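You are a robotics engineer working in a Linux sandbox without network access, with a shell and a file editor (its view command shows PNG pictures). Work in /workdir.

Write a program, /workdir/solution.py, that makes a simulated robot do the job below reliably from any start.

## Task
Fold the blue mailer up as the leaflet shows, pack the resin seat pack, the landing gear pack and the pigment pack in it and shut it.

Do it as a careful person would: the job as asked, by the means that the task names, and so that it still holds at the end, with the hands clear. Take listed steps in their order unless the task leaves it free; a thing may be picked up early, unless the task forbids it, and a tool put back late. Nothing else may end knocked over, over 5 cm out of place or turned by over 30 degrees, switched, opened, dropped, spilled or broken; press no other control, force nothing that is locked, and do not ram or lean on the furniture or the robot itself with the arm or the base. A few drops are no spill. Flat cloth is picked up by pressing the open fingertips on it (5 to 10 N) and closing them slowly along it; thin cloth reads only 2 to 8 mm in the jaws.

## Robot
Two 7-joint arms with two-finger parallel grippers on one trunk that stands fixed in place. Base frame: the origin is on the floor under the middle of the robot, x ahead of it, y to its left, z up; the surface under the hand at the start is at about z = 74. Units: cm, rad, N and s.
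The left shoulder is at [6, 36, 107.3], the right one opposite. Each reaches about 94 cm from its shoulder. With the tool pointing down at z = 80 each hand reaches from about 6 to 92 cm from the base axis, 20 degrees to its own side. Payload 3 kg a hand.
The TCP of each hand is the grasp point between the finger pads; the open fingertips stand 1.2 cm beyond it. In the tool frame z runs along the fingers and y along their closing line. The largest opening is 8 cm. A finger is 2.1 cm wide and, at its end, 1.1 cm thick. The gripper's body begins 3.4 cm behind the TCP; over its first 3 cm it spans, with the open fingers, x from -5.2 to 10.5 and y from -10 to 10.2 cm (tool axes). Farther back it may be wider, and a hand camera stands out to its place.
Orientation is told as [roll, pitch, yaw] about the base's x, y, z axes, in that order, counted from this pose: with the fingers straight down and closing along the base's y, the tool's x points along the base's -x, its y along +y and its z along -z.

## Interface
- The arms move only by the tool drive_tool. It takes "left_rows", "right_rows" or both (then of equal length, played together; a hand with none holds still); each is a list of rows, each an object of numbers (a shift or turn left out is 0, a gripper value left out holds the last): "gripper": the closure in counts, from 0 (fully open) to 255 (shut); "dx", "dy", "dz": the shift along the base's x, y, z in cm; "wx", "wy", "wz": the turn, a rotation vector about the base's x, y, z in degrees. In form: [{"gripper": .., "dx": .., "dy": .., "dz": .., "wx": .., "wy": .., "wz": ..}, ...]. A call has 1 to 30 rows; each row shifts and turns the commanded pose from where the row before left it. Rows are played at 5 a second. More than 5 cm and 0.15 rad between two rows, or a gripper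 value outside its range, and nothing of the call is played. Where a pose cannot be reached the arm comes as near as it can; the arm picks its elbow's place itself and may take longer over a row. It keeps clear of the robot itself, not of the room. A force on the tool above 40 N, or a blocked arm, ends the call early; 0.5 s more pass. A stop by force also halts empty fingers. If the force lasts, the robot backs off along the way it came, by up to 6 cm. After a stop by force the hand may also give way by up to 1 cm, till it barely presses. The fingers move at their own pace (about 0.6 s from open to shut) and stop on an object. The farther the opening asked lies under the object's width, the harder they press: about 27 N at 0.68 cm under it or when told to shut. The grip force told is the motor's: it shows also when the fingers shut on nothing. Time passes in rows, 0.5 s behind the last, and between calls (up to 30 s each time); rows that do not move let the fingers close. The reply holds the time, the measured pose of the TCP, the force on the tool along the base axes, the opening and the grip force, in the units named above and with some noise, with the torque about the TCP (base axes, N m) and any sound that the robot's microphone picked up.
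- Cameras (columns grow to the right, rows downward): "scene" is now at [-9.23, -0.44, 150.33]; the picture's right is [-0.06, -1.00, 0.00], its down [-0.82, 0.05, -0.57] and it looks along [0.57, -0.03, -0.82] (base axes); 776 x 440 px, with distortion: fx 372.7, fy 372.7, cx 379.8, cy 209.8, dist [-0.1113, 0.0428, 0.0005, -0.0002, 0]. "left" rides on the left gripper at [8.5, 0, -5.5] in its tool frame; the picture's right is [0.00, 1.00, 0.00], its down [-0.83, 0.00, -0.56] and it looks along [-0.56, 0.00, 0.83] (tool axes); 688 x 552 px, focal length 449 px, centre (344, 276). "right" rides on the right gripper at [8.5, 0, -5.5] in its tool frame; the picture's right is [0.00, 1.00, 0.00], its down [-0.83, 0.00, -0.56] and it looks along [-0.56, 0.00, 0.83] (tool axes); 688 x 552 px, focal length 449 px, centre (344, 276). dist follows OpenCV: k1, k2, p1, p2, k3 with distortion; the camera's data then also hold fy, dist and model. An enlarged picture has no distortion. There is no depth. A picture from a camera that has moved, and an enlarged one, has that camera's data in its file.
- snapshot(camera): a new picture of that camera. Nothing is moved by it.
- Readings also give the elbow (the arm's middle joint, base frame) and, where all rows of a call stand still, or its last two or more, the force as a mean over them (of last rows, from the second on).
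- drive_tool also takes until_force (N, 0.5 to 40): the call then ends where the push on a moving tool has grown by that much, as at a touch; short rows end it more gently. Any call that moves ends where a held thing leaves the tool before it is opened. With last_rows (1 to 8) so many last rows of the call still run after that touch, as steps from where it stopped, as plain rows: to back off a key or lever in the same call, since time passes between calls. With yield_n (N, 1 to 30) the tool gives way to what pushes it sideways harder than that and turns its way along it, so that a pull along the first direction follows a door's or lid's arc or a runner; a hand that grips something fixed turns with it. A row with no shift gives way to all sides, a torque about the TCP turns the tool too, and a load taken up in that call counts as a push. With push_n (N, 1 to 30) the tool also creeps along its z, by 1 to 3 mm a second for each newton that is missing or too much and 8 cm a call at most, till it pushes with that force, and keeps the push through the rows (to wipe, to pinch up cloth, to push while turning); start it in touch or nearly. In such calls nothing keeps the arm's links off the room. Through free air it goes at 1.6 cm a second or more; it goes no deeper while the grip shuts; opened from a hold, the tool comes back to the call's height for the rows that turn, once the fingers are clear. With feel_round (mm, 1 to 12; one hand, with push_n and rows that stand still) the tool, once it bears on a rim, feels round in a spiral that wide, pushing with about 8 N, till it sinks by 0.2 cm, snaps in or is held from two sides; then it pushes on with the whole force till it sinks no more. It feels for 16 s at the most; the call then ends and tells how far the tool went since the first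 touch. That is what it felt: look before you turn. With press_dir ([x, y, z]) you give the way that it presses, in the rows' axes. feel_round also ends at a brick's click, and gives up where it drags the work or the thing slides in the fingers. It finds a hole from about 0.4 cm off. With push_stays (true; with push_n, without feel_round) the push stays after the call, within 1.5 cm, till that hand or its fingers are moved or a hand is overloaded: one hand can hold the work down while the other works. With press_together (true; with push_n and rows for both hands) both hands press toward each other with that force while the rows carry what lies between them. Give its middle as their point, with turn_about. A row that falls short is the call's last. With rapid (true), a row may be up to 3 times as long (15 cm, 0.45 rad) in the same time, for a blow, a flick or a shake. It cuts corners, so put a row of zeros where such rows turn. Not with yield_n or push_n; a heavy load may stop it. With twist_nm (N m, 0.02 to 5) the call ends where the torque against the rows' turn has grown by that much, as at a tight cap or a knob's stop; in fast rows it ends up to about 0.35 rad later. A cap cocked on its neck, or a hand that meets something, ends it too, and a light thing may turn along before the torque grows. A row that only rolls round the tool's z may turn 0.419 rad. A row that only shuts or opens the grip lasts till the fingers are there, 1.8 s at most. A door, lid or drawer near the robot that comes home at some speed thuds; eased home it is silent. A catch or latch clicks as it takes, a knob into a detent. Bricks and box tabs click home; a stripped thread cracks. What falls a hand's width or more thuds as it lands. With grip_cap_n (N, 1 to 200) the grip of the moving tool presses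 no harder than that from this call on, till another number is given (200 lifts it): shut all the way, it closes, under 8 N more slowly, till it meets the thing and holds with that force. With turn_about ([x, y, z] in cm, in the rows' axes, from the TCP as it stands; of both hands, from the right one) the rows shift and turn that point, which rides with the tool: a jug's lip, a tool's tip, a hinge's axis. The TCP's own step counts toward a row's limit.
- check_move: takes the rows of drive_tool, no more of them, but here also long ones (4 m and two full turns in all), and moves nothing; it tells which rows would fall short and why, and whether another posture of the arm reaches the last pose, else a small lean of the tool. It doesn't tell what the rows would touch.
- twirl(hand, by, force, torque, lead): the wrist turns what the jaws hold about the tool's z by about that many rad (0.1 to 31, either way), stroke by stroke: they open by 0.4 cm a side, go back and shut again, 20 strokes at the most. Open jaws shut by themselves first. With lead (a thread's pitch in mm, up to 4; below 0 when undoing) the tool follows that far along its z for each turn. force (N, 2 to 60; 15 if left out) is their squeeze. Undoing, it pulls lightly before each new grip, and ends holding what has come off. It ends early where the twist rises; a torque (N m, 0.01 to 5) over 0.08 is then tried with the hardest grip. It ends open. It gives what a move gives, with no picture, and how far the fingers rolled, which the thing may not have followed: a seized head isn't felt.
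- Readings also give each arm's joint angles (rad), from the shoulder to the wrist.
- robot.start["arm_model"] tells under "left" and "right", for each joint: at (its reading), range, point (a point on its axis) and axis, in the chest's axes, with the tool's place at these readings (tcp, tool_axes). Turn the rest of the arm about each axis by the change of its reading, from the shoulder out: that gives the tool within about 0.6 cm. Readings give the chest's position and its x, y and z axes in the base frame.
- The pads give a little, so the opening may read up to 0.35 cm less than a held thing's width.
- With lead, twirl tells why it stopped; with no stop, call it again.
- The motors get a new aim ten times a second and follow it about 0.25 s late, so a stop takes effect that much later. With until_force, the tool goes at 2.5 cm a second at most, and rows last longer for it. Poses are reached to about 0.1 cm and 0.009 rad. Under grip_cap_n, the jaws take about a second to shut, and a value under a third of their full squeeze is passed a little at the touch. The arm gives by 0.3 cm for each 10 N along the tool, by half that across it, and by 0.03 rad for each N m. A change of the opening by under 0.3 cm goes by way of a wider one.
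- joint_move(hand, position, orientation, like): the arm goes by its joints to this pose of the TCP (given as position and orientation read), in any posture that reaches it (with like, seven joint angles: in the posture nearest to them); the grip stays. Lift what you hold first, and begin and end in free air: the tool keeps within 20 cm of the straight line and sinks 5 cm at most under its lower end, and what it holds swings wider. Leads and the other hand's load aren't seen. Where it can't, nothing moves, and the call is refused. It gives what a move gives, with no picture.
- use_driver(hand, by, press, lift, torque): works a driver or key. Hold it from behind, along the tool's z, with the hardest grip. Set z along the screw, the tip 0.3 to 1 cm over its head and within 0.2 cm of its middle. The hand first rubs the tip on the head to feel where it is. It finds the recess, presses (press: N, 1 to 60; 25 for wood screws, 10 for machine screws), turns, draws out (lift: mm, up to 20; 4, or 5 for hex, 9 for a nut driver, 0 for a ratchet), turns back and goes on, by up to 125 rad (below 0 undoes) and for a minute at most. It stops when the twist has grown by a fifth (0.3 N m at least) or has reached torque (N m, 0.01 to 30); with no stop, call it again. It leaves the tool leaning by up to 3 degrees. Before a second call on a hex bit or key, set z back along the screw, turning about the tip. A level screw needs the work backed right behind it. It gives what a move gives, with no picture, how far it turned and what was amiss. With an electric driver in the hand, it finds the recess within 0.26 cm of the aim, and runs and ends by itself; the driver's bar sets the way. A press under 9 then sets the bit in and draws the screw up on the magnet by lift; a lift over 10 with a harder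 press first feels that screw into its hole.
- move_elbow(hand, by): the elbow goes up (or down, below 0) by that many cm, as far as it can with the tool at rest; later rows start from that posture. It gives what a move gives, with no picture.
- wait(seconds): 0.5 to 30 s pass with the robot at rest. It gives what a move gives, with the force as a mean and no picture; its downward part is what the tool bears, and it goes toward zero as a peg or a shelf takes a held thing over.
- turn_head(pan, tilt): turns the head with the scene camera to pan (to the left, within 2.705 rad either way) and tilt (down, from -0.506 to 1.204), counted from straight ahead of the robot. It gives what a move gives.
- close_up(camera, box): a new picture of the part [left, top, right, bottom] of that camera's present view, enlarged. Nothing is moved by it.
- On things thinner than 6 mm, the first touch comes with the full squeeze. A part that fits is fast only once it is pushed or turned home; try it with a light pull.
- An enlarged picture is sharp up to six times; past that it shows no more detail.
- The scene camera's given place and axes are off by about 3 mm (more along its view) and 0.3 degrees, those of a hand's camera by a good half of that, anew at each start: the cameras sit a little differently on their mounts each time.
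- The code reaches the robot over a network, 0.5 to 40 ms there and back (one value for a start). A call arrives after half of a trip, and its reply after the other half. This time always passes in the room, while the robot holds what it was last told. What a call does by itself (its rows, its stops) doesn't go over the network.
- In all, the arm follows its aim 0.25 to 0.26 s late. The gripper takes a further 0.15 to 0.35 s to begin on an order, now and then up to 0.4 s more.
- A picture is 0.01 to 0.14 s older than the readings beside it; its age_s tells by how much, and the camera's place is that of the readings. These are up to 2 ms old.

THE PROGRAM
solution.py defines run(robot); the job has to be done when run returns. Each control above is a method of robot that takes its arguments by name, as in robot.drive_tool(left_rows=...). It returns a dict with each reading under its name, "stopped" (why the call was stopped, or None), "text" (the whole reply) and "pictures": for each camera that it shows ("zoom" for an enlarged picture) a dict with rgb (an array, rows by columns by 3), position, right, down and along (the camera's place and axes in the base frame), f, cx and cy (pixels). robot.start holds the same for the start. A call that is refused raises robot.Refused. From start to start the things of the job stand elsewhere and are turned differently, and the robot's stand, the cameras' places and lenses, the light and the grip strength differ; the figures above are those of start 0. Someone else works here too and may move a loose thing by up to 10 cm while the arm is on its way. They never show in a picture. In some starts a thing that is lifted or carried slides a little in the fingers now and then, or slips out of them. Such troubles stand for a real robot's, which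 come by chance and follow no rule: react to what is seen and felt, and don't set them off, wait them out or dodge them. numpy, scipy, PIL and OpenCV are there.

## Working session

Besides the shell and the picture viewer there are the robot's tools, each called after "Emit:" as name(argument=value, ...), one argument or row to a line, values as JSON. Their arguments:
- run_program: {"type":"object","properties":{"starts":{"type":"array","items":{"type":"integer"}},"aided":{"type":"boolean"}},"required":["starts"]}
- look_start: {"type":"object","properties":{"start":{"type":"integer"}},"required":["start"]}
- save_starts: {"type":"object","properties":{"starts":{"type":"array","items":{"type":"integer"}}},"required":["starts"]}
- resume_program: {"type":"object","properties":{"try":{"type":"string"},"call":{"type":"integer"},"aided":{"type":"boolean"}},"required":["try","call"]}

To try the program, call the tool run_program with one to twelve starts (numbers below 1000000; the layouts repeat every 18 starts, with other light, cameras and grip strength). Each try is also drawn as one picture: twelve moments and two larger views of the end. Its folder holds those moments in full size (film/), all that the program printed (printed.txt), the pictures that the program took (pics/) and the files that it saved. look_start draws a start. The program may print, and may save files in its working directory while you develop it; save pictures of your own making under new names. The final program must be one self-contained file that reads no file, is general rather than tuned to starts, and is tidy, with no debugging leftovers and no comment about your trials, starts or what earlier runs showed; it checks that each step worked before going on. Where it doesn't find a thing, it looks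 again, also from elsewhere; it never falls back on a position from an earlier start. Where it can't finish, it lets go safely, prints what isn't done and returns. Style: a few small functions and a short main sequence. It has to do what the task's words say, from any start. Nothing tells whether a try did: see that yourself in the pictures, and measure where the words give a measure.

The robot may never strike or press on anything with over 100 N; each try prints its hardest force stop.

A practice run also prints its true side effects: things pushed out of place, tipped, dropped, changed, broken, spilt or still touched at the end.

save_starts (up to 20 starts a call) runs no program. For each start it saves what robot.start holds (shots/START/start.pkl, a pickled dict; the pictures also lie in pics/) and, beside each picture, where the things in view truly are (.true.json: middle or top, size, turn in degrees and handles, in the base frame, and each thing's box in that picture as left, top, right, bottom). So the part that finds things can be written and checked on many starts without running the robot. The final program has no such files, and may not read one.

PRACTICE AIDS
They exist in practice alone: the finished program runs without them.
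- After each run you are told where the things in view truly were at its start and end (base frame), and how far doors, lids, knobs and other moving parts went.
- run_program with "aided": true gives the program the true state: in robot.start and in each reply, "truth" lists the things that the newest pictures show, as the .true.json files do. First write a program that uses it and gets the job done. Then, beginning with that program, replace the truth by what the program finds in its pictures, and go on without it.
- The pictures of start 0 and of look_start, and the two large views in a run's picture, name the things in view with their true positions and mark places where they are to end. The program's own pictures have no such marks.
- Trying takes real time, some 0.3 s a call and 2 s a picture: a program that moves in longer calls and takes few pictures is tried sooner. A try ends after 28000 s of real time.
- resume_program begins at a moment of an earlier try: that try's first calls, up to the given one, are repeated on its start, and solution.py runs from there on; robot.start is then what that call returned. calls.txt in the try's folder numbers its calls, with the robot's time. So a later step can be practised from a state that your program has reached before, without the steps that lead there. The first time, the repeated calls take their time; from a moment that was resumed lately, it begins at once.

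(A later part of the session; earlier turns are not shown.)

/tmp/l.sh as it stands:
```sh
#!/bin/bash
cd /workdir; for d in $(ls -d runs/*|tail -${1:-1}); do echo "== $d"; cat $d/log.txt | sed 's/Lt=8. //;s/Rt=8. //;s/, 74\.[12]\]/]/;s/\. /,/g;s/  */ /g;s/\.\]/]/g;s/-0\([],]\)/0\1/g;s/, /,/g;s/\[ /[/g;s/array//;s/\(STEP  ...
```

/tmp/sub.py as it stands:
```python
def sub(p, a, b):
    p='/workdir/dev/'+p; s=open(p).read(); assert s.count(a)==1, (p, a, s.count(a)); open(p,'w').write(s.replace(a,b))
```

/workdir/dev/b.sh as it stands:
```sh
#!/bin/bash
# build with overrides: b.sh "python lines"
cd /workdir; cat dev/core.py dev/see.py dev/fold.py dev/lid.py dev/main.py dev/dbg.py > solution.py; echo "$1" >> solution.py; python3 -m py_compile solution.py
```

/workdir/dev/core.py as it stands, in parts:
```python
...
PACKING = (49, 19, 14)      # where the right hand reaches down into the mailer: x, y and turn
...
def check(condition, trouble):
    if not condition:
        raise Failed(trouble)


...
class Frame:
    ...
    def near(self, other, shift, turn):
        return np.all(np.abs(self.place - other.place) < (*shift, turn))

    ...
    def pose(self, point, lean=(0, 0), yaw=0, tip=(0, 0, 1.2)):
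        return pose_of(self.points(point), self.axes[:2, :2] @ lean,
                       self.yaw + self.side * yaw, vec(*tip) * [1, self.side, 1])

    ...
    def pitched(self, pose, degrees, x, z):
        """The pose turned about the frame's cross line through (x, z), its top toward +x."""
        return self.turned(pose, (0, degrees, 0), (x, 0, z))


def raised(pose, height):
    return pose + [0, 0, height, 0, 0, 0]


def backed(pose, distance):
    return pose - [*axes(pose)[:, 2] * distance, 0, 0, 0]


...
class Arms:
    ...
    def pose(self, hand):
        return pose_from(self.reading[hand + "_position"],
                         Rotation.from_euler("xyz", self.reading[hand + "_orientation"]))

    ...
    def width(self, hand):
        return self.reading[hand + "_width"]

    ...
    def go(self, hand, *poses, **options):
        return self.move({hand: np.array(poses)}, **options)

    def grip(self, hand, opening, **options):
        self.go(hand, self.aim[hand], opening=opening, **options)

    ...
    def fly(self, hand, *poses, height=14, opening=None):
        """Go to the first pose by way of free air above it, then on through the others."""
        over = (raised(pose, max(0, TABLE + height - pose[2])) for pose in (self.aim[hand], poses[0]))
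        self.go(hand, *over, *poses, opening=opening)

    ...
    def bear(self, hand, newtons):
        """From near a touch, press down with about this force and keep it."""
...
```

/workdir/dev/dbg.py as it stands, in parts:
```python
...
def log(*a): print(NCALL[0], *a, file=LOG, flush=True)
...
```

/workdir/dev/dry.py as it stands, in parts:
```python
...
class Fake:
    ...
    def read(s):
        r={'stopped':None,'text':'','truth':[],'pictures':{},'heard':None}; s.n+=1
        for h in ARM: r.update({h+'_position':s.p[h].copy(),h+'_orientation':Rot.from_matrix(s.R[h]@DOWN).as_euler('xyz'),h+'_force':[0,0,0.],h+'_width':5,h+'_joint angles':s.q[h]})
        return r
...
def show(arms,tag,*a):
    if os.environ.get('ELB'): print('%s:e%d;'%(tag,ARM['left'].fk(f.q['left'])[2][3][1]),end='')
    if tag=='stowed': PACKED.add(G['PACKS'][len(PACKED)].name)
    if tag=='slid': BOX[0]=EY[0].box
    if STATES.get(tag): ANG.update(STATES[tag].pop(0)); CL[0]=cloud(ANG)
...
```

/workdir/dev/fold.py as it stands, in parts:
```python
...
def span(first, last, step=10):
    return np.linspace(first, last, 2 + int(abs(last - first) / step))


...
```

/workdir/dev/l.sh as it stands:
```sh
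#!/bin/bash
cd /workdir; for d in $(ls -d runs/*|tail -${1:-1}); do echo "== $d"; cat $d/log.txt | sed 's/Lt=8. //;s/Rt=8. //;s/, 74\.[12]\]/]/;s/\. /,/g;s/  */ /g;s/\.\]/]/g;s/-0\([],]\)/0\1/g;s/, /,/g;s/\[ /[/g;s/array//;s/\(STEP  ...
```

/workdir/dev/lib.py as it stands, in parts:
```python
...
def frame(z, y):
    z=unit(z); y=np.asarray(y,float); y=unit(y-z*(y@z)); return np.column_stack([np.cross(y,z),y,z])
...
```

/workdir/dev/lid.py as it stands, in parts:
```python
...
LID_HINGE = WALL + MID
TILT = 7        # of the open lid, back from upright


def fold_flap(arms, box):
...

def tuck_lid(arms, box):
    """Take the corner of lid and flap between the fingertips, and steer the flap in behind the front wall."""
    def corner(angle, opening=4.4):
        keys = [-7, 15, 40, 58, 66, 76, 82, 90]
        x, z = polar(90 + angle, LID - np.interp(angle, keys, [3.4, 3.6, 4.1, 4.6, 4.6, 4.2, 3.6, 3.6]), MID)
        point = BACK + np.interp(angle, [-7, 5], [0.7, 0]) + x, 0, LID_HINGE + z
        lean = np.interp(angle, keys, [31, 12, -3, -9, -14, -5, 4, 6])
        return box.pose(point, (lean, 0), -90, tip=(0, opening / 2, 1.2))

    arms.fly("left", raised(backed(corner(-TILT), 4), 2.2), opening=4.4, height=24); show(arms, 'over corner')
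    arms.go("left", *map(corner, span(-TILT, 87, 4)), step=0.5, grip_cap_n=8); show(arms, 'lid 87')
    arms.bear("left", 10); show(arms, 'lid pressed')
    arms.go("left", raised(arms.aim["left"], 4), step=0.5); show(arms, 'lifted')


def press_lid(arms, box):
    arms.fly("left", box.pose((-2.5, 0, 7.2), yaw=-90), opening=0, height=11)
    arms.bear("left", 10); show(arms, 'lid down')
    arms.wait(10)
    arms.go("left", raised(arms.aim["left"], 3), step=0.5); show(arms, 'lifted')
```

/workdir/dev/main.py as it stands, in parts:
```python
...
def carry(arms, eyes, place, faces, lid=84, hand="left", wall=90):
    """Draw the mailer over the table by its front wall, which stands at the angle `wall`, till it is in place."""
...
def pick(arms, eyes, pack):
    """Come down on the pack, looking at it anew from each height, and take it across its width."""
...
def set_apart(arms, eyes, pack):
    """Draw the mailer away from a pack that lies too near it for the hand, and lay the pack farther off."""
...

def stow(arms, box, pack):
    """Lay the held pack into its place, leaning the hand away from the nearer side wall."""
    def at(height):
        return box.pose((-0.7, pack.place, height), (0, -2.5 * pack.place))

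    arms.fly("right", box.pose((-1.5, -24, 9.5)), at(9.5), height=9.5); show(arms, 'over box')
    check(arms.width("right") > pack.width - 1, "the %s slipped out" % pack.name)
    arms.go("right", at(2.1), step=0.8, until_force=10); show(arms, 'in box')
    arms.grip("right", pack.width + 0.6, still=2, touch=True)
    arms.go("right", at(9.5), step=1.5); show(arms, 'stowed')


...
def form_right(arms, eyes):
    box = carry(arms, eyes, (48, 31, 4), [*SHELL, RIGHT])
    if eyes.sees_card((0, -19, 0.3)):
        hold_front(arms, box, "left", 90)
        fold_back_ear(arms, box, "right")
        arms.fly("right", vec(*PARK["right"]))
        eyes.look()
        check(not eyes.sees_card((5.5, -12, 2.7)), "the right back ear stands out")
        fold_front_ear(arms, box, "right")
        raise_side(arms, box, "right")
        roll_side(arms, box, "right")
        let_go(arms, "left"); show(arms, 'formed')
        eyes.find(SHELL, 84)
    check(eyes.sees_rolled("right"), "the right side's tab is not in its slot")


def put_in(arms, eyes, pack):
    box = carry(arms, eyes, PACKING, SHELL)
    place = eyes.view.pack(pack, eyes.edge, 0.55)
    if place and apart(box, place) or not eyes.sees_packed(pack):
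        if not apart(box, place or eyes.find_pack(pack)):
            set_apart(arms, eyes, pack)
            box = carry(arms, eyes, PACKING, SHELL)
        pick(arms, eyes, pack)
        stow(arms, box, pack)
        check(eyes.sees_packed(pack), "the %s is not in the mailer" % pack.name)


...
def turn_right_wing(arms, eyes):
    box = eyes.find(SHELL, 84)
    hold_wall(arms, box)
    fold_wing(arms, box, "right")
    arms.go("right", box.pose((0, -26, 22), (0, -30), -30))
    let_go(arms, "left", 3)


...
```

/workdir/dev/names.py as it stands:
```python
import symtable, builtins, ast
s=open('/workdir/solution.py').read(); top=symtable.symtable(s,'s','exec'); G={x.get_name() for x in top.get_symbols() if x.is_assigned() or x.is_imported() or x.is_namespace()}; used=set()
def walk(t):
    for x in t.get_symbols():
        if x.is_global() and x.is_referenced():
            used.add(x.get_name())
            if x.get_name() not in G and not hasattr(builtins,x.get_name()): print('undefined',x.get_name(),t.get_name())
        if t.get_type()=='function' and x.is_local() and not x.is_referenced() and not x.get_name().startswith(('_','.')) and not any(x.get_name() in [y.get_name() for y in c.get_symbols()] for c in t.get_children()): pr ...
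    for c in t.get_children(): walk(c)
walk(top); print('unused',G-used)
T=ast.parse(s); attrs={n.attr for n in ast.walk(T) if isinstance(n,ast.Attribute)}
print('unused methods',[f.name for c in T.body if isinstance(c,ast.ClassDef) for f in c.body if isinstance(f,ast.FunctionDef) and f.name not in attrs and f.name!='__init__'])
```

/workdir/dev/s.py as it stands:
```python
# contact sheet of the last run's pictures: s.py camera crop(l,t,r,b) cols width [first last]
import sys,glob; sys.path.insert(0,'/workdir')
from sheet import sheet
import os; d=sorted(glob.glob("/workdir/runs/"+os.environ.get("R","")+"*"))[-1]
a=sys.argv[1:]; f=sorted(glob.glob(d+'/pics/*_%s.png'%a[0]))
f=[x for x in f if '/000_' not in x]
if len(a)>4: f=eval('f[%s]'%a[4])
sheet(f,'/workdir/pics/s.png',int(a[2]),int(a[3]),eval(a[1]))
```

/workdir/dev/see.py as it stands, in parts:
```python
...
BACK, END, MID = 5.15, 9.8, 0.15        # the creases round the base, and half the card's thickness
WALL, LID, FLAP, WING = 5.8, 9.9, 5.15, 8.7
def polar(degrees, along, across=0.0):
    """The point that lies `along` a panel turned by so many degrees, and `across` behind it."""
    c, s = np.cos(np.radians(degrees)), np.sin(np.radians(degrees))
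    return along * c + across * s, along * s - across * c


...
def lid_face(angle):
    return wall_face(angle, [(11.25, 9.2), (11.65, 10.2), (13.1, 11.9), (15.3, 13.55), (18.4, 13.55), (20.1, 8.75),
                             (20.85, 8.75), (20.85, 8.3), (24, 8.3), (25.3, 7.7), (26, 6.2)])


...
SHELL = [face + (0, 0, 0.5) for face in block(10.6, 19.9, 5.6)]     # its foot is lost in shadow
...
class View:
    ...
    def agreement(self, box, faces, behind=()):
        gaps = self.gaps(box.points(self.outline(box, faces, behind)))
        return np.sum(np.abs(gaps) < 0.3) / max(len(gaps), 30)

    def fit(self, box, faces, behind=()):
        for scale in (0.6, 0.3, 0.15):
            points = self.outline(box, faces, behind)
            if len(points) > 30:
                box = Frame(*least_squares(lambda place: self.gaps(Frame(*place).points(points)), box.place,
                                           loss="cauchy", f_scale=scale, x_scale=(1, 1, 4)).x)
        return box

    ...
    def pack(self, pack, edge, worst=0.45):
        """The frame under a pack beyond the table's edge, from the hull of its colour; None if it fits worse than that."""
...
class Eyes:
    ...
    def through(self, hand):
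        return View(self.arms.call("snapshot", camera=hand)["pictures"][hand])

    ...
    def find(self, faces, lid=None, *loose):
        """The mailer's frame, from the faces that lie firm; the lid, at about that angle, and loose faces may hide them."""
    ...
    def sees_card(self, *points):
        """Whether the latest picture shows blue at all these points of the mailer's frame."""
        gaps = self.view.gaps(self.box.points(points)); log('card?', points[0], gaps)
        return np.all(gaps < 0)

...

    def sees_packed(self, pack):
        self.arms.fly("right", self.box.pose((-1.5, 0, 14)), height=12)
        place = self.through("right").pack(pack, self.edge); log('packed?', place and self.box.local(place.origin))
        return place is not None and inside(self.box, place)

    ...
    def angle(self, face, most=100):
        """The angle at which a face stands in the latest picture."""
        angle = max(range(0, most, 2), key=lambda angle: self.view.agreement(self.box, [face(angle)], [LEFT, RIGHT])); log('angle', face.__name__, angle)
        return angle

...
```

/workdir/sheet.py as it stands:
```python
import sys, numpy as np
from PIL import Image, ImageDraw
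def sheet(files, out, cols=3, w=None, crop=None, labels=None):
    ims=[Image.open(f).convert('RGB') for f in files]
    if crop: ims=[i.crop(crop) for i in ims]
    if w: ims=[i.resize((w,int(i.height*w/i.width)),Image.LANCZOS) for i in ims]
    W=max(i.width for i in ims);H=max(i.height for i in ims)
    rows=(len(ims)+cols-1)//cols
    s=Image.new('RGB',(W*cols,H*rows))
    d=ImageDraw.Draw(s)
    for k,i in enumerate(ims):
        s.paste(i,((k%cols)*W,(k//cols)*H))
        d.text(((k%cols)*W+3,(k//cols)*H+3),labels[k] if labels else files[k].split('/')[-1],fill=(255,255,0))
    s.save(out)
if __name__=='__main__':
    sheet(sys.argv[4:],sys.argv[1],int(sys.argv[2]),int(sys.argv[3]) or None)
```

Emit:
resume_program(
  try="111_start122",
  call=348,
  aided=true,
)

```text
start 122: the program ran to its end; ended at 786 s after 5 calls; force stops 1, the hardest at 42 N; side effects: mailer lid is still touched; mailer flap is still touched; picture: runs/113_start122/film.png
truly, at the start (base frame, cm): blue mailer middle [55.0, 15.7, 74.1], turned -54.0 degrees; resin seat pack middle [53.3, -33.9, 75.2], turned 155.0 degrees; blue mailer inside top [55.3, 16.0, 74.3], turned -54.0 degrees; landing gear pack middle [56.0, -27.2, 75.2], turned 158.0 degrees; pigment pack middle [58.7, -20.6, 75.2], turned 161.0 degrees; spares tray middle [56.0, -27.2, 74.4], turned 158.0 degrees; blue mailer back wall middle [61.5, 20.4, 74.1], turned to -0.0 degrees (shut 90.0, open 0.0); blue mailer left back ear middle [54.5, 29.9, 74.1], turned to 0.0 degrees (shut 90.0, open 0.0); blue mailer left outer wall middle [47.5, 26.1, 74.1], turned to -0.0 degrees (shut 90.0, open 0.0); blue mailer left wall top middle [45.6, 28.7, 74.1], turned to -0.0 degrees (shut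 90.0, open 0.0); blue mailer left lid wing middle [61.6, 33.8, 74.1], turned to 0.0 degrees (shut 90.0, open 0.0); blue mailer front wall middle [48.4, 11.1, 74.1], turned to 0.0 degrees (shut 90.0, open 0.0); blue mailer lid middle [67.9, 25.0, 74.1], turned to -0.0 degrees (shut 90.0, open 0.0); blue mailer left front ear middle [41.7, 20.7, 74.1], turned to -0.0 degrees (shut 90.0, open 0.0); blue mailer left inner wall middle [43.8, 31.3, 74.1], turned to -0.0 degrees (shut 90.0, open 0.0); blue mailer right back ear middle [68.2, 10.8, 74.1], turned to 0.0 degrees (shut 90.0, open 0.0)
truly, at the end (base frame, cm): blue mailer middle [45.4, 30.2, 74.1], turned -98.0 degrees; resin seat pack middle [46.5, 35.1, 75.1], turned 172.0 degrees; blue mailer inside top [45.8, 30.2, 74.3], turned -98.0 degrees; landing gear pack middle [45.2, 25.0, 75.1], turned 172.0 degrees; pigment pack middle [46.0, 29.9, 75.1], turned 171.0 degrees; blue mailer tuck flap middle [47.0, 30.0, 88.2], turned to 119.7 degrees (shut 90.0, open 0.0); blue mailer lid middle [49.7, 29.6, 84.9], turned to 6.7 degrees (shut 90.0, open 0.0); blue mailer right lid wing middle [46.5, 21.4, 84.6], turned to 93.3 degrees (shut 90.0, open 0.0); blue mailer left lid wing middle [48.8, 38.4, 84.6], turned to 92.5 degrees (shut 90.0, open 0.0); blue mailer back wall middle [50.4, 29.5, 77.1], turned to 91.3 degrees (shut 90.0, open 0.0); blue mailer right wall top middle [44.1, 20.8, 80.0], turned to 80.2 degrees (shut 90.0, open 0.0); blue mailer front wall middle [40.3, 30.9, 77.0], turned to 89.9 degrees (shut 90.0, open 0.0); blue mailer left wall top middle [46.7, 39.6, 80.0], turned to 82.8 degrees (shut 90.0, open 0.0); blue mailer right inner wall middle [44.2, 21.2, 77.2], turned to 98.9 degrees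 (shut 90.0, open 0.0); blue mailer left inner wall middle [46.6, 39.3, 77.2], turned to 96.4 degrees (shut 90.0, open 0.0); blue mailer right outer wall middle [44.1, 20.5, 77.1], turned to 89.6 degrees (shut 90.0, open 0.0)
truly, parts that move: blue mailer back wall turns from 90 (shut) to 0 (open) degrees: -0 at the start, -0 to 91.3 on the way, 91.3 at the end; blue mailer left back ear turns from 90 (shut) to 0 (open) degrees: 0 at the start, 0 to 89.5 on the way, 89.5 at the end; blue mailer left outer wall turns from 90 (shut) to 0 (open) degrees: -0 at the start, -0 to 89.6 on the way, 89.6 at the end; blue mailer left wall top turns from 90 (shut) to 0 (open) degrees: -0 at the start, -0 to 82.9 on the way, 82.8 at the end; blue mailer left lid wing turns from 90 (shut) to 0 (open) degrees: 0 at the start, 0 to 92.5 on the way, 92.5 at the end; blue mailer front wall turns from 90 (shut) to 0 (open) degrees: 0 at the start, 0 to 89.9 on the way, 89.9 at the end; blue mailer lid turns from 90 (shut) to 0 (open) degrees: -0 at the start, -1.3 to 6.8 on the way, 6.7 at the end; blue mailer left front ear turns from 90 (shut) to 0 (open) degrees: -0 at the start, -0 to -0 on the way, -0 at the end
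```

```bash
cd /workdir; /tmp/l.sh 1 | grep -v '^right_\|^chest\|^head' | head -50; ls runs/113*/pics
```

```text
== runs/113_start122
0 time: 780.8
left_position: [47.28,29.77,86.05]
left_orientation: [0.159,-0.002,-1.705]
left_force: [0.2,1.1,6.7]
left_ft_torque: [0.02,-0.11,-0.01]
left_width: 4.7
left_gripper_force: 4.3
left_joint angles: [-1.517,0.902,1.463,2.635,-1.445,0.85,-0.616]
left_elbow: [15.49,60.82,126.12]
left joints allow a turn about the tool's z of: [2.967,-3.491]
stops so far: 1,the hardest at 42 N
stopped in row 10 (left hand): the force on the 
1 now | B=91 F=90 Li=96 Lw=92 Rw=93 flap=120 lid=7 | [45.4,30.2] -98.0 0 FL [0,1,7] w 4.70 5.04 e60
2 now | B=91 F=90 Li=96 Lw=92 Ri=99 Rw=93 flap=120 lid=7 | [45.4,30.2] -98.0 0 FL [0,1,7] w 4.70 5.04 e60
3 38 [47.7 29.8 85.77 -1.78 0.25 -97.88] [47.28 29.77 86.05 -9.01 1.33 -97.68]
5 side | B=91 F=90 Li=96 Lw=92 Ri=99 Rw=93 flap=120 lid=7 | [45.4,30.2] -98.0 0 FL [0,1,7] w 4.70 5.04 e60
398_right.json
398_right.png
399_left.json
399_left.png
400_zoom.json
400_zoom.png
402_right.json
402_right.png
```

```bash
cd /workdir; cat dev/chk.py | head -70; sed -n 1,40p dev/geo.py | cut -c1-220
```

```text
from geo import *
import core
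from core import Frame, axes, vec
B=Frame(0,0,0)
def H(pose,w): return (pose[:3]-[0,0,74],axes(pose),w)
def rep(tag,ang,hands,skips=((),()),n=2):
    cl=cloud(ang); hs=[H(*h) for h in hands]
    print(tag,' | '.join(worst(clear(*h,cl,sk),n) for h,sk in zip(hs,skips)),'| hh',worst(hh(*hs),2) if len(hs)>1 else '')
def pic(items,views=((200,30),(270,0)),size=300,scale=7):
    from PIL import Image
    Image.fromarray(np.vstack([np.hstack([draw(a,[H(*h) for h in hs],az,el,size,scale) for a,hs in items]) for az,el in views])).save('/workdir/pics/s.png')
from kin import Arm
ARM={h:Arm(h) for h in ('left','right')}
def solve(h,pose,q=None):
    a=ARM[h]; q=a.at if q is None else q
    p0,R0,_,_=a.fk(q)
    from scipy.spatial.transform import Rotation as Rot
    return a.ik(pose[:3],axes(pose),q,60,0.02)
def balls(h,q):
    a=ARM[h]; p,R,P,Z=a.fk(q)
    W=P[5]+Z[5]*np.linalg.lstsq(np.c_[Z[5],-Z[4]],P[4]-P[5],rcond=None)[0][0]
    f=Z[4]*np.sign(Z[4]@(W-P[3])); s=Z[5]*SG*(1 if h=="left" else -1)
    out=[]
    def cap(a,b,r1,r2):
        n=int(np.linalg.norm(b-a)/2)+2; out.extend(np.c_[np.linspace(a,b,n),np.linspace(r1,r2,n)])
    cap(W-s*.5,W+s*8,5.8,6.3); cap(W+s*8.5-f*2,W+s*6-f*15,5.4,3.8); cap(W+s*6-f*15,W-f*24,3.2,6); cap(W-f*24,W-f*38,6,6.5)
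    cap(p-R[:,2]*16,p-R[:,2]*25,4.8,4.8); cap(p-R[:,2]*21,W,4.8,4.8)
    return np.array(out)
def armgap(hl,hr,ql=None,qr=None):
    (pl,wl),(pr,wr)=hl,hr
    ql,el=solve('left',pl,ql); qr,er=solve('right',pr,qr)
    bl,br=balls('left',ql),balls('right',qr)
    d={'arm-arm':(np.linalg.norm(bl[:,None,:3]-br[None,:,:3],axis=2)-bl[:,3,None]-br[None,:,3]).min()}
    for n,b,(po,w) in (('Larm-Rhand',bl,hr),('Rarm-Lhand',br,hl)):
        P=np.vstack([pa.pts for k,pa in parts(w).items() if k!='link6'])@axes(po).T+po[:3]
        d[n]=(np.linalg.norm(b[:,None,:3]-P[None],axis=2)-b[:,3,None]).min()
    k=min(d,key=d.get); return d[k],k,ql,qr,max(el,er)
_p,_R,_P,_Z=ARM['left'].fk(ARM['left'].at); SG=-np.sign(_Z[5][1])
def world(pose,edge,y,yaw=0):
    f=Frame(edge,y,yaw); return vec(*f.points(pose[:3]-[0,0,74]),*(f.axes[:2,:2]@pose[3:5]),pose[5]+yaw)
def gaps(hl,hr,places=((36,18),(46,16),(56,16),(56,26))):
    out=[]
    for pl in places:
        g=armgap((world(hl[0],*pl),hl[1]),(world(hr[0],*pl),hr[1])); out.append('%5.1f%s%s'%(g[0],g[1][0],'!' if g[4]>.3 else ' '))
    return ' '.join(out)
def armpic(cases,place=(46,16),views=((180,35),(270,0)),size=330,scale=4.2):
    from PIL import Image
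    rows=[]
    for az,el in views:
        row=[]
        for ang,hl,hr in cases:
            g=armgap((world(hl[0],*place),hl[1]),(world(hr[0],*place),hr[1])); c=A(-5,0,20)
            im=draw(ang,[H(*hl),H(*hr)],az,el,size,scale,c)
            f=-A(np.cos(np.radians(az))*np.cos(np.radians(el)),np.sin(np.radians(az))*np.cos(np.radians(el)),np.sin(np.radians(el))); r=unit(np.cross(f,[0,0,1])); d=np.cross(f,r)
            for h,q,col in (('left',g[2],(220,60,0)),('right',g[3],(0,140,0))):
                for b in balls(h,q):
                    v=b[:3]-A(*place,74)-c; cv2.circle(im,(int(v@r*scale+size/2),int(v@d*scale+size/2)),int(b[3]*scale),col,1)
            cv2.putText(im,'%.1f %s'%g[:2],(4,12),0,.4,(0,0,0)); row.append(im)
        rows.append(np.hstack(row))
    Image.fromarray(np.vstack(rows)).save('/workdir/pics/s.png')
def track(h,poses,q=None):
    """follow poses continuously; worst margin"""
    a=ARM[h]; q=a.at if q is None else q; cur=core.pose_of(a.tcp,tip=(0,0,0)); out=[]
    for p in poses:
        for s in np.linspace(0,1,9)[1:]:
            x=cur+(p-cur)*s; q,e=a.ik(x[:3],axes(x),q,12,0.02)
        cur=p; m=a.margin(q); out.append('%s%.2f(j%d,q6 %.1f)'%('!%.0f '%e if e>.3 else '',m.min(),m.argmin()+1,q[5]))
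    return ' '.join(out)
import numpy as np, cv2
from scipy.spatial import ConvexHull
from lib import A,RX,RY,RZ,rot,unit,DOWN,frame
def mir(p): return [(x,-y) for x,y in p]
def sym(p): return p+mir(p)[::-1]
EAR=[(5.4,9.45),(5.4,13.7),(5.8,14.1),(9.1,14.1),(10.6,11.6),(10.72,9.45)]
WING=[(11.2,8.7),(11.25,9.2),(11.65,10.2),(12.2,11.0),(13.1,11.9),(14.2,12.8),(15.3,13.55),(18.4,13.55),(20.1,8.7)]
PAN={'base':(None,None,None,sym([(-5.15,9.8),(5.15,9.8)])),
 'front':('base',A(-5.15,0,.15),A(0,1,0),sym([(-10.95,9.5),(-5.15,9.5)])),
 'back':('base',A(5.15,0,.15),A(0,-1,0),sym([(5.15,9.5),(10.95,9.5)])),
 'lid':('back',A(10.95,0,.15),A(0,-1,0),sym([(10.95,8.75),(20.85,8.75)])),
 'flap':('lid',A(20.85,0,.15),A(0,-1,0),sym([(20.85,8.3),(24,8.3),(25.3,7.7),(26,6.2)]))}
for s,n in ((1,'L'),(-1,'R')):
    m=lambda p:[(x,s*y) for x,y in p]; ax=A(s,0,0)
    PAN['fear'+n]=('front',A(0,s*9.45,.15),ax,m([(-x,y) for x,y in EAR]))
    PAN['bear'+n]=('back',A(0,s*9.45,.15),ax,m(EAR))
    PAN['wing'+n]=('lid',A(0,s*8.7,.15),ax,m(WING))
    PAN['outer'+n]=('base',A(0,s*9.8,.15),ax,m([(-5.3,9.8),(5.3,9.8),(5.3,15.65),(-5.3,15.65)]))
    PAN['top'+n]=('outer'+n,A(0,s*15.65,.15),ax,m([(-4.85,15.65),(4.85,15.65),(4.85,16.35),(-4.85,16.35)]))
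    PAN['inner'+n]=('top'+n,A(0,s*16.35,.15),ax,m([(-4.85,16.35),(4.85,16.35),(4.55,21.8),(.9,21.8),(.8,22.1),(-.8,22.1),(-.9,21.8),(-4.55,21.8)]))
def sample(poly,h=.45):
    p=np.array(poly,np.float32); out=[]
    for a,b in zip(p,np.roll(p,-1,0)):
        n=int(np.linalg.norm(b-a)/.3)+1; out+=[a+(b-a)*k/n for k in range(n)]
    for x in np.arange(p[:,0].min(),p[:,0].max(),h*1.5):
        for y in np.arange(p[:,1].min(),p[:,1].max(),h*1.5):
            if cv2.pointPolygonTest(p,(float(x),float(y)),False)>0: out.append((x,y))
    o=np.array(out,float); return np.c_[o,np.full(len(o),.15)]
PTS={k:sample(v[3]) for k,v in PAN.items()}
def xf(name,ang):
    par,piv,ax,_=PAN[name]
    if par is None: return np.eye(3),np.zeros(3)
    R,t=xf(par,ang); r=rot(ax,ang.get(name,0)); return R@r,R@(piv-r@piv)+t
def on(name,ang,x,y,z=0.0):
    R,t=xf(name,ang); return R@A(x,y,z)+t
def cloud(ang):
    out={}
    for k in PAN: R,t=xf(k,ang); out[k]=PTS[k]@R.T+t
    return out
def box(x,y,z): return np.array([(a,b,c) for a in x for b in y for c in z],float)
```

```bash
cd /workdir
cat > /tmp/e.py <<'E'
exec(open('/tmp/sub.py').read())
s=open('dev/lid.py').read()
a=s.index('def tuck_lid'); b=s.index('def press_lid')
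s=s[:a]+'''def corner_pose(box, angle):
    """The corner of lid and flap lies between the fingers; the rear fingertip is on the lid, turned by the angle."""
    keys = [-7, 15, 40, 58, 66, 76, 82, 90]
    x, z = polar(90 + angle, LID - np.interp(angle, keys, [3.4, 3.6, 4.1, 4.6, 4.6, 4.2, 3.6, 3.6]), MID)
    point = BACK + np.interp(angle, [-7, 5], [0.7, 0]) + x, 0, LID_HINGE + z
    lean = np.interp(angle, keys, [31, 12, -3, -9, -14, -5, 4, 6])
    return box.pose(point, (lean, 0), -90, tip=(0, NOTCH / 2, 1.2))


def over_corner(arms, box):
    arms.fly("left", raised(backed(corner_pose(box, -TILT), 4), 2.2), opening=NOTCH, height=24); show(arms, 'over corner')


def tuck_lid(arms, box):
    """Bring the lid down by its corner, steering the flap in behind the front wall."""
    def turn(first, last, **options):
        arms.go("left", *(corner_pose(box, angle) for angle in span(first, last, 4)), step=0.5, **options); show(arms, 'lid %d' % last, 'right')

    turn(-TILT, 8, grip_cap_n=8)
    palm = box.pose((BACK - 1.25, 0, LID_HINGE + LID + 0.5), (10, 0), -90, tip=(0, 1.3, -3.74))
    arms.go("left", palm, step=0.3, opening=(NOTCH, NOTCH + 1), touch=True); show(arms, 'palm', 'right')
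    for _ in range(3):      # till the lid's crease gives, the palm's load keeps the mailer from sliding
        arms.bear("left", 10); show(arms, 'borne %.2f' % (arms.aim['left'][2] - palm[2]), 'right')
        arms.go("left", box.pitched(arms.aim["left"], -9, BACK, LID_HINGE), step=0.5); show(arms, 'turned', 'right')
    arms.go("left", corner_pose(box, 40), step=0.3, opening=(NOTCH + 1, NOTCH)); show(arms, 'notch', 'right')
    turn(44, 87)
    arms.bear("left", 10); show(arms, 'lid pressed')
    arms.go("left", raised(arms.aim["left"], 4), step=0.5); show(arms, 'lifted')


'''+s[b:]
s=s.replace("TILT = 7        # of the open lid, back from upright\n","TILT = 7        # of the open lid, back from upright\nNOTCH = 4.4     # the opening that holds the flap bent while the lid comes down\n")
open('dev/lid.py','w').write(s)
sub('main.py','''    box = eyes.find(SHELL, 84)
    tuck_lid(arms, box)
    press_lid(arms, box)
''','''    eyes.find(SHELL, 84)
    if eyes.sees_card((6, -5, 14), (6, 5, 14)):
        tuck_lid(arms, approach(arms, eyes, "left", over_corner))
    press_lid(arms, eyes.box)
''')
sub('main.py','''def stow(arms, box, pack):
    """Lay the held pack into its place, leaning the hand away from the nearer side wall."""
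    def at(height):
        return box.pose((-0.7, pack.place, height), (0, -2.5 * pack.place))

    arms.fly("right", box.pose((-1.5, -24, 9.5)), at(9.5), height=9.5); show(arms, 'over box')
    check(arms.width("right") > pack.width - 1, "the %s slipped out" % pack.name)
    arms.go("right", at(2.1), step=0.8, until_force=10); show(arms, 'in box')
    arms.grip("right", pack.width + 0.6, still=2, touch=True)
    arms.go("right", at(9.5), step=1.5); show(arms, 'stowed')
''','''def approach(arms, eyes, hand, flight, *things):
    """Fly to the mailer, and anew if the hand's camera does not show it in place; gives its frame."""
    flight(arms, eyes.box, *things)
    if not eyes.sees_in_place(hand):
        flight(arms, eyes.find(SHELL, 84), *things)
    return eyes.box


def over_place(arms, box, pack):
    """Bring the held pack in from the side, leaning the hand away from the nearer wall."""
    arms.fly("right", box.pose((-1.5, -24, 9.5)), box.pose((-0.7, pack.place, 9.5), (0, -2.5 * pack.place)), height=9.5); show(arms, 'over box')
    check(arms.width("right") > pack.width - 1, "the %s slipped out" % pack.name)


def stow(arms, eyes, pack):
    approach(arms, eyes, "right", over_place, pack)
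    over = arms.aim["right"]
    arms.go("right", raised(over, -7.4), step=0.8, until_force=10); show(arms, 'in box')
    arms.grip("right", pack.width + 0.6, still=2, touch=True)
    arms.go("right", over, step=1.5); show(arms, 'stowed')
''')
sub('main.py','''            box = carry(arms, eyes, PACKING, SHELL)
        pick(arms, eyes, pack)
        stow(arms, box, pack)''','''            carry(arms, eyes, PACKING, SHELL)
        pick(arms, eyes, pack)
        stow(arms, eyes, pack)''')
sub('see.py','''    def sees_packed(''','''    def sees_in_place(self, hand):
        view, behind = self.through(hand), [lid_face(84)]
        box = view.fit(self.box, SHELL, behind); log('in place?', box.place - self.box.place, view.agreement(box, SHELL, behind))
        return box.near(self.box, (0.7, 0.7), 3) and view.agreement(box, SHELL, behind) > 0.5

    def sees_packed(''')
E
python3 /tmp/e.py; dev/b.sh "HALT[0]=False; QUIET[0]=True; FIRST,LAST,STATE=12,99,[[0.463, 0.158, 0.057, -0.266, -0.008, 0.184], [48.26,29.72,-7.88], 39.4, [162, 85, 597, 333]]"; python3 dev/names.py | grep -v "unused local"
```

```text
unused set()
unused methods []
```

Emit:
resume_program(
  try="111_start122",
  call=344,
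  aided=true,
)

```text
start 122: the program ran to its end; ended at 913 s after 101 calls; force stops 1, the hardest at 49 N; side effects: none; picture: runs/114_start122/film.png
truly, at the start (base frame, cm): blue mailer middle [55.0, 15.7, 74.1], turned -54.0 degrees; resin seat pack middle [53.3, -33.9, 75.2], turned 155.0 degrees; blue mailer inside top [55.3, 16.0, 74.3], turned -54.0 degrees; landing gear pack middle [56.0, -27.2, 75.2], turned 158.0 degrees; pigment pack middle [58.7, -20.6, 75.2], turned 161.0 degrees; spares tray middle [56.0, -27.2, 74.4], turned 158.0 degrees; blue mailer back wall middle [61.5, 20.4, 74.1], turned to -0.0 degrees (shut 90.0, open 0.0); blue mailer left back ear middle [54.5, 29.9, 74.1], turned to 0.0 degrees (shut 90.0, open 0.0); blue mailer left outer wall middle [47.5, 26.1, 74.1], turned to -0.0 degrees (shut 90.0, open 0.0); blue mailer left wall top middle [45.6, 28.7, 74.1], turned to -0.0 degrees (shut 90.0, open 0.0); blue mailer left lid wing middle [61.6, 33.8, 74.1], turned to 0.0 degrees (shut 90.0, open 0.0); blue mailer front wall middle [48.4, 11.1, 74.1], turned to 0.0 degrees (shut 90.0, open 0.0); blue mailer lid middle [67.9, 25.0, 74.1], turned to -0.0 degrees (shut 90.0, open 0.0); blue mailer left front ear middle [41.7, 20.7, 74.1], turned to -0.0 degrees (shut 90.0, open 0.0); blue mailer left inner wall middle [43.8, 31.3, 74.1], turned to -0.0 degrees (shut 90.0, open 0.0); blue mailer right back ear middle [68.2, 10.8, 74.1], turned to 0.0 degrees (shut 90.0, open 0.0)
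truly, at the end (base frame, cm): blue mailer middle [60.3, 8.5, 74.1], turned -122.0 degrees; resin seat pack middle [62.6, 13.7, 75.1], turned 149.0 degrees; blue mailer inside top [60.7, 8.3, 74.3], turned -122.0 degrees; landing gear pack middle [57.0, 3.6, 75.1], turned 147.0 degrees; pigment pack middle [59.7, 8.6, 75.1], turned 146.0 degrees; spares tray middle [56.0, -27.2, 74.4], turned 158.0 degrees; blue mailer right lid wing middle [55.7, 1.3, 81.7], turned to 93.0 degrees (shut 90.0, open 0.0); blue mailer right wall top middle [55.3, 0.4, 80.0], turned to 80.2 degrees (shut 90.0, open 0.0); blue mailer right outer wall middle [55.2, 0.1, 77.1], turned to 89.6 degrees (shut 90.0, open 0.0)
truly, parts that move: blue mailer back wall turns from 90 (shut) to 0 (open) degrees: -0 at the start, -0 to 91.3 on the way, 91.3 at the end; blue mailer left back ear turns from 90 (shut) to 0 (open) degrees: 0 at the start, 0 to 89.5 on the way, 89.5 at the end; blue mailer left outer wall turns from 90 (shut) to 0 (open) degrees: -0 at the start, -0 to 89.6 on the way, 89.6 at the end; blue mailer left wall top turns from 90 (shut) to 0 (open) degrees: -0 at the start, -0 to 82.9 on the way, 82.9 at the end; blue mailer left lid wing turns from 90 (shut) to 0 (open) degrees: 0 at the start, 0 to 92.5 on the way, 92.4 at the end; blue mailer front wall turns from 90 (shut) to 0 (open) degrees: 0 at the start, 0 to 89.9 on the way, 89.8 at the end; blue mailer lid turns from 90 (shut) to 0 (open) degrees: -0 at the start, -1.3 to 77.7 on the way, 46.7 at the end; blue mailer left front ear turns from 90 (shut) to 0 (open) degrees: -0 at the start, -0 to -0 on the way, -0 at the end
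Trouble: a move was stopped: stopped in row 16 (left hand): the force on the tool passed its limit at 49 N (the readings are from after the stop); the commanded pose is now the measured one
Trouble: the left hand found nothing to bear on
Trouble: the left hand found nothing to bear on
Trouble: the left hand found nothing to bear on
Not done: shut the lid
```

```bash
cd /workdir; /tmp/l.sh 1 | grep -v '^left_\|^right_\|^chest\|^head' | sed 's/[LR][iw]=[0-9]* //g' | head -50; python3 dev/s.py left "(0,0,688,552)" 3 400 "-3:"
```

```text
== runs/114_start122
0 STEP shut the lid 
1 find 0 [48.19 29.82 -7.66] 0.89 ('err',([0.09,-0.08,-0.66]))
1 card? (6,-5,14) [-2.16 -2.14]
3 over corner | B=83 flap=66 | [48.1,29.9] -97.0 0 w 4.39 5.04 e53
4 in place? [-0.17 0.51 0.18] 0.8378378378378378
6 lid 8 | B=89 F=90 flap=118 lid=5 | [47.7,30.0] -97.0 0 w 4.43 5.04 e57
8 palm | B=89 F=90 flap=113 lid=4 | [47.7,30.0] -98.0 0 FL [1,0,2] w 5.46 5.04 e59
12 borne -0.32 | B=89 F=90 flap=114 lid=4 | [47.7,30.0] -98.0 0 FL [-1,0,8] w 5.40 5.04 e59
14 turned | B=90 F=90 flap=114 lid=12 | [47.7,29.9] -98.0 0 FL [-1,0,9] w 5.46 5.04 e60
16 borne -0.90 | B=90 F=90 flap=114 lid=12 | [47.7,29.9] -98.0 0 FL [-1,0,9] w 5.46 5.04 e60
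18 turned | B=91 F=90 flap=114 lid=19 | [47.8,29.9] -98.0 0 FL [-2,0,13] w 5.46 5.04 e61
21 borne -1.55 | B=91 F=90 flap=113 lid=19 | [47.8,29.9] -98.0 0 FL [-2,0,11] w 5.44 5.04 e61
23 turned | B=91 F=90 flap=112 lid=28 | [47.9,29.9] -98.0 0 FL [-3,-1,11] w 5.50 5.04 e61
25 notch | B=91 F=90 flap=110 lid=16 | [47.1,30.1] -98.0 0 FL [2,-1,10] w 5.58 5.04 e60
26 stopped in row 16 (left hand): the force on the tool passed its limit at 49 N (the reading [-2.2 0.8 3.9] [0.5 -0.2 -1.5]
26 TROUBLE a move was stopped: stopped in row 16 (left hand): the force on the tool passed its limit at 49 N (the readings are from after the stop); the commanded pose is
27 trouble | B=91 F=90 flap=88 lid=38 | [47.2,30.1] -98.0 0 FL [-2,1,4] FR [0,0,-2] w 7.75 5.04 e60
33 find 0 [47.15 30.01 -8.38] 0.86 ('err',([0.15,-0.09,-0.38]))
33 card? (6,-5,14) [3.28 3.35]
49 TROUBLE the left hand found nothing to bear on
50 trouble | B=91 F=90 flap=70 lid=76 | [50.9,21.6] -109.0 0 FL [0,0,2] w 0.03 6.59 e59
56 find 0 [91.42 -3.9 -264.36] 0.16 ('err',([39.92,-25.3 ,-64.36]))
56 find 12 [51.58 21.38 -20.26] 0.71 ('err',([0.08,-0.02,-0.26]))
56 card? (6,-5,14) [5.63 5.6 ]
72 TROUBLE the left hand found nothing to bear on
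73 trouble | B=91 F=90 flap=68 lid=77 | [55.4,15.0] -117.0 0 w 0.02 7.98 e55
79 find 0 [83.92 -20.02 -310.99] 0.24 ('err',([28.02,-34.72,77.01]))
79 find 12 [55.99 14.65 -28.19] 0.74 ('err',([0.09,-0.05,-0.19]))
79 card? (6,-5,14) [5.67 5.72]
95 TROUBLE the left hand found nothing to bear on
96 trouble | B=91 F=90 flap=72 lid=76 | [59.5,8.9] -122.0 0 w 0.01 7.98 e50
```

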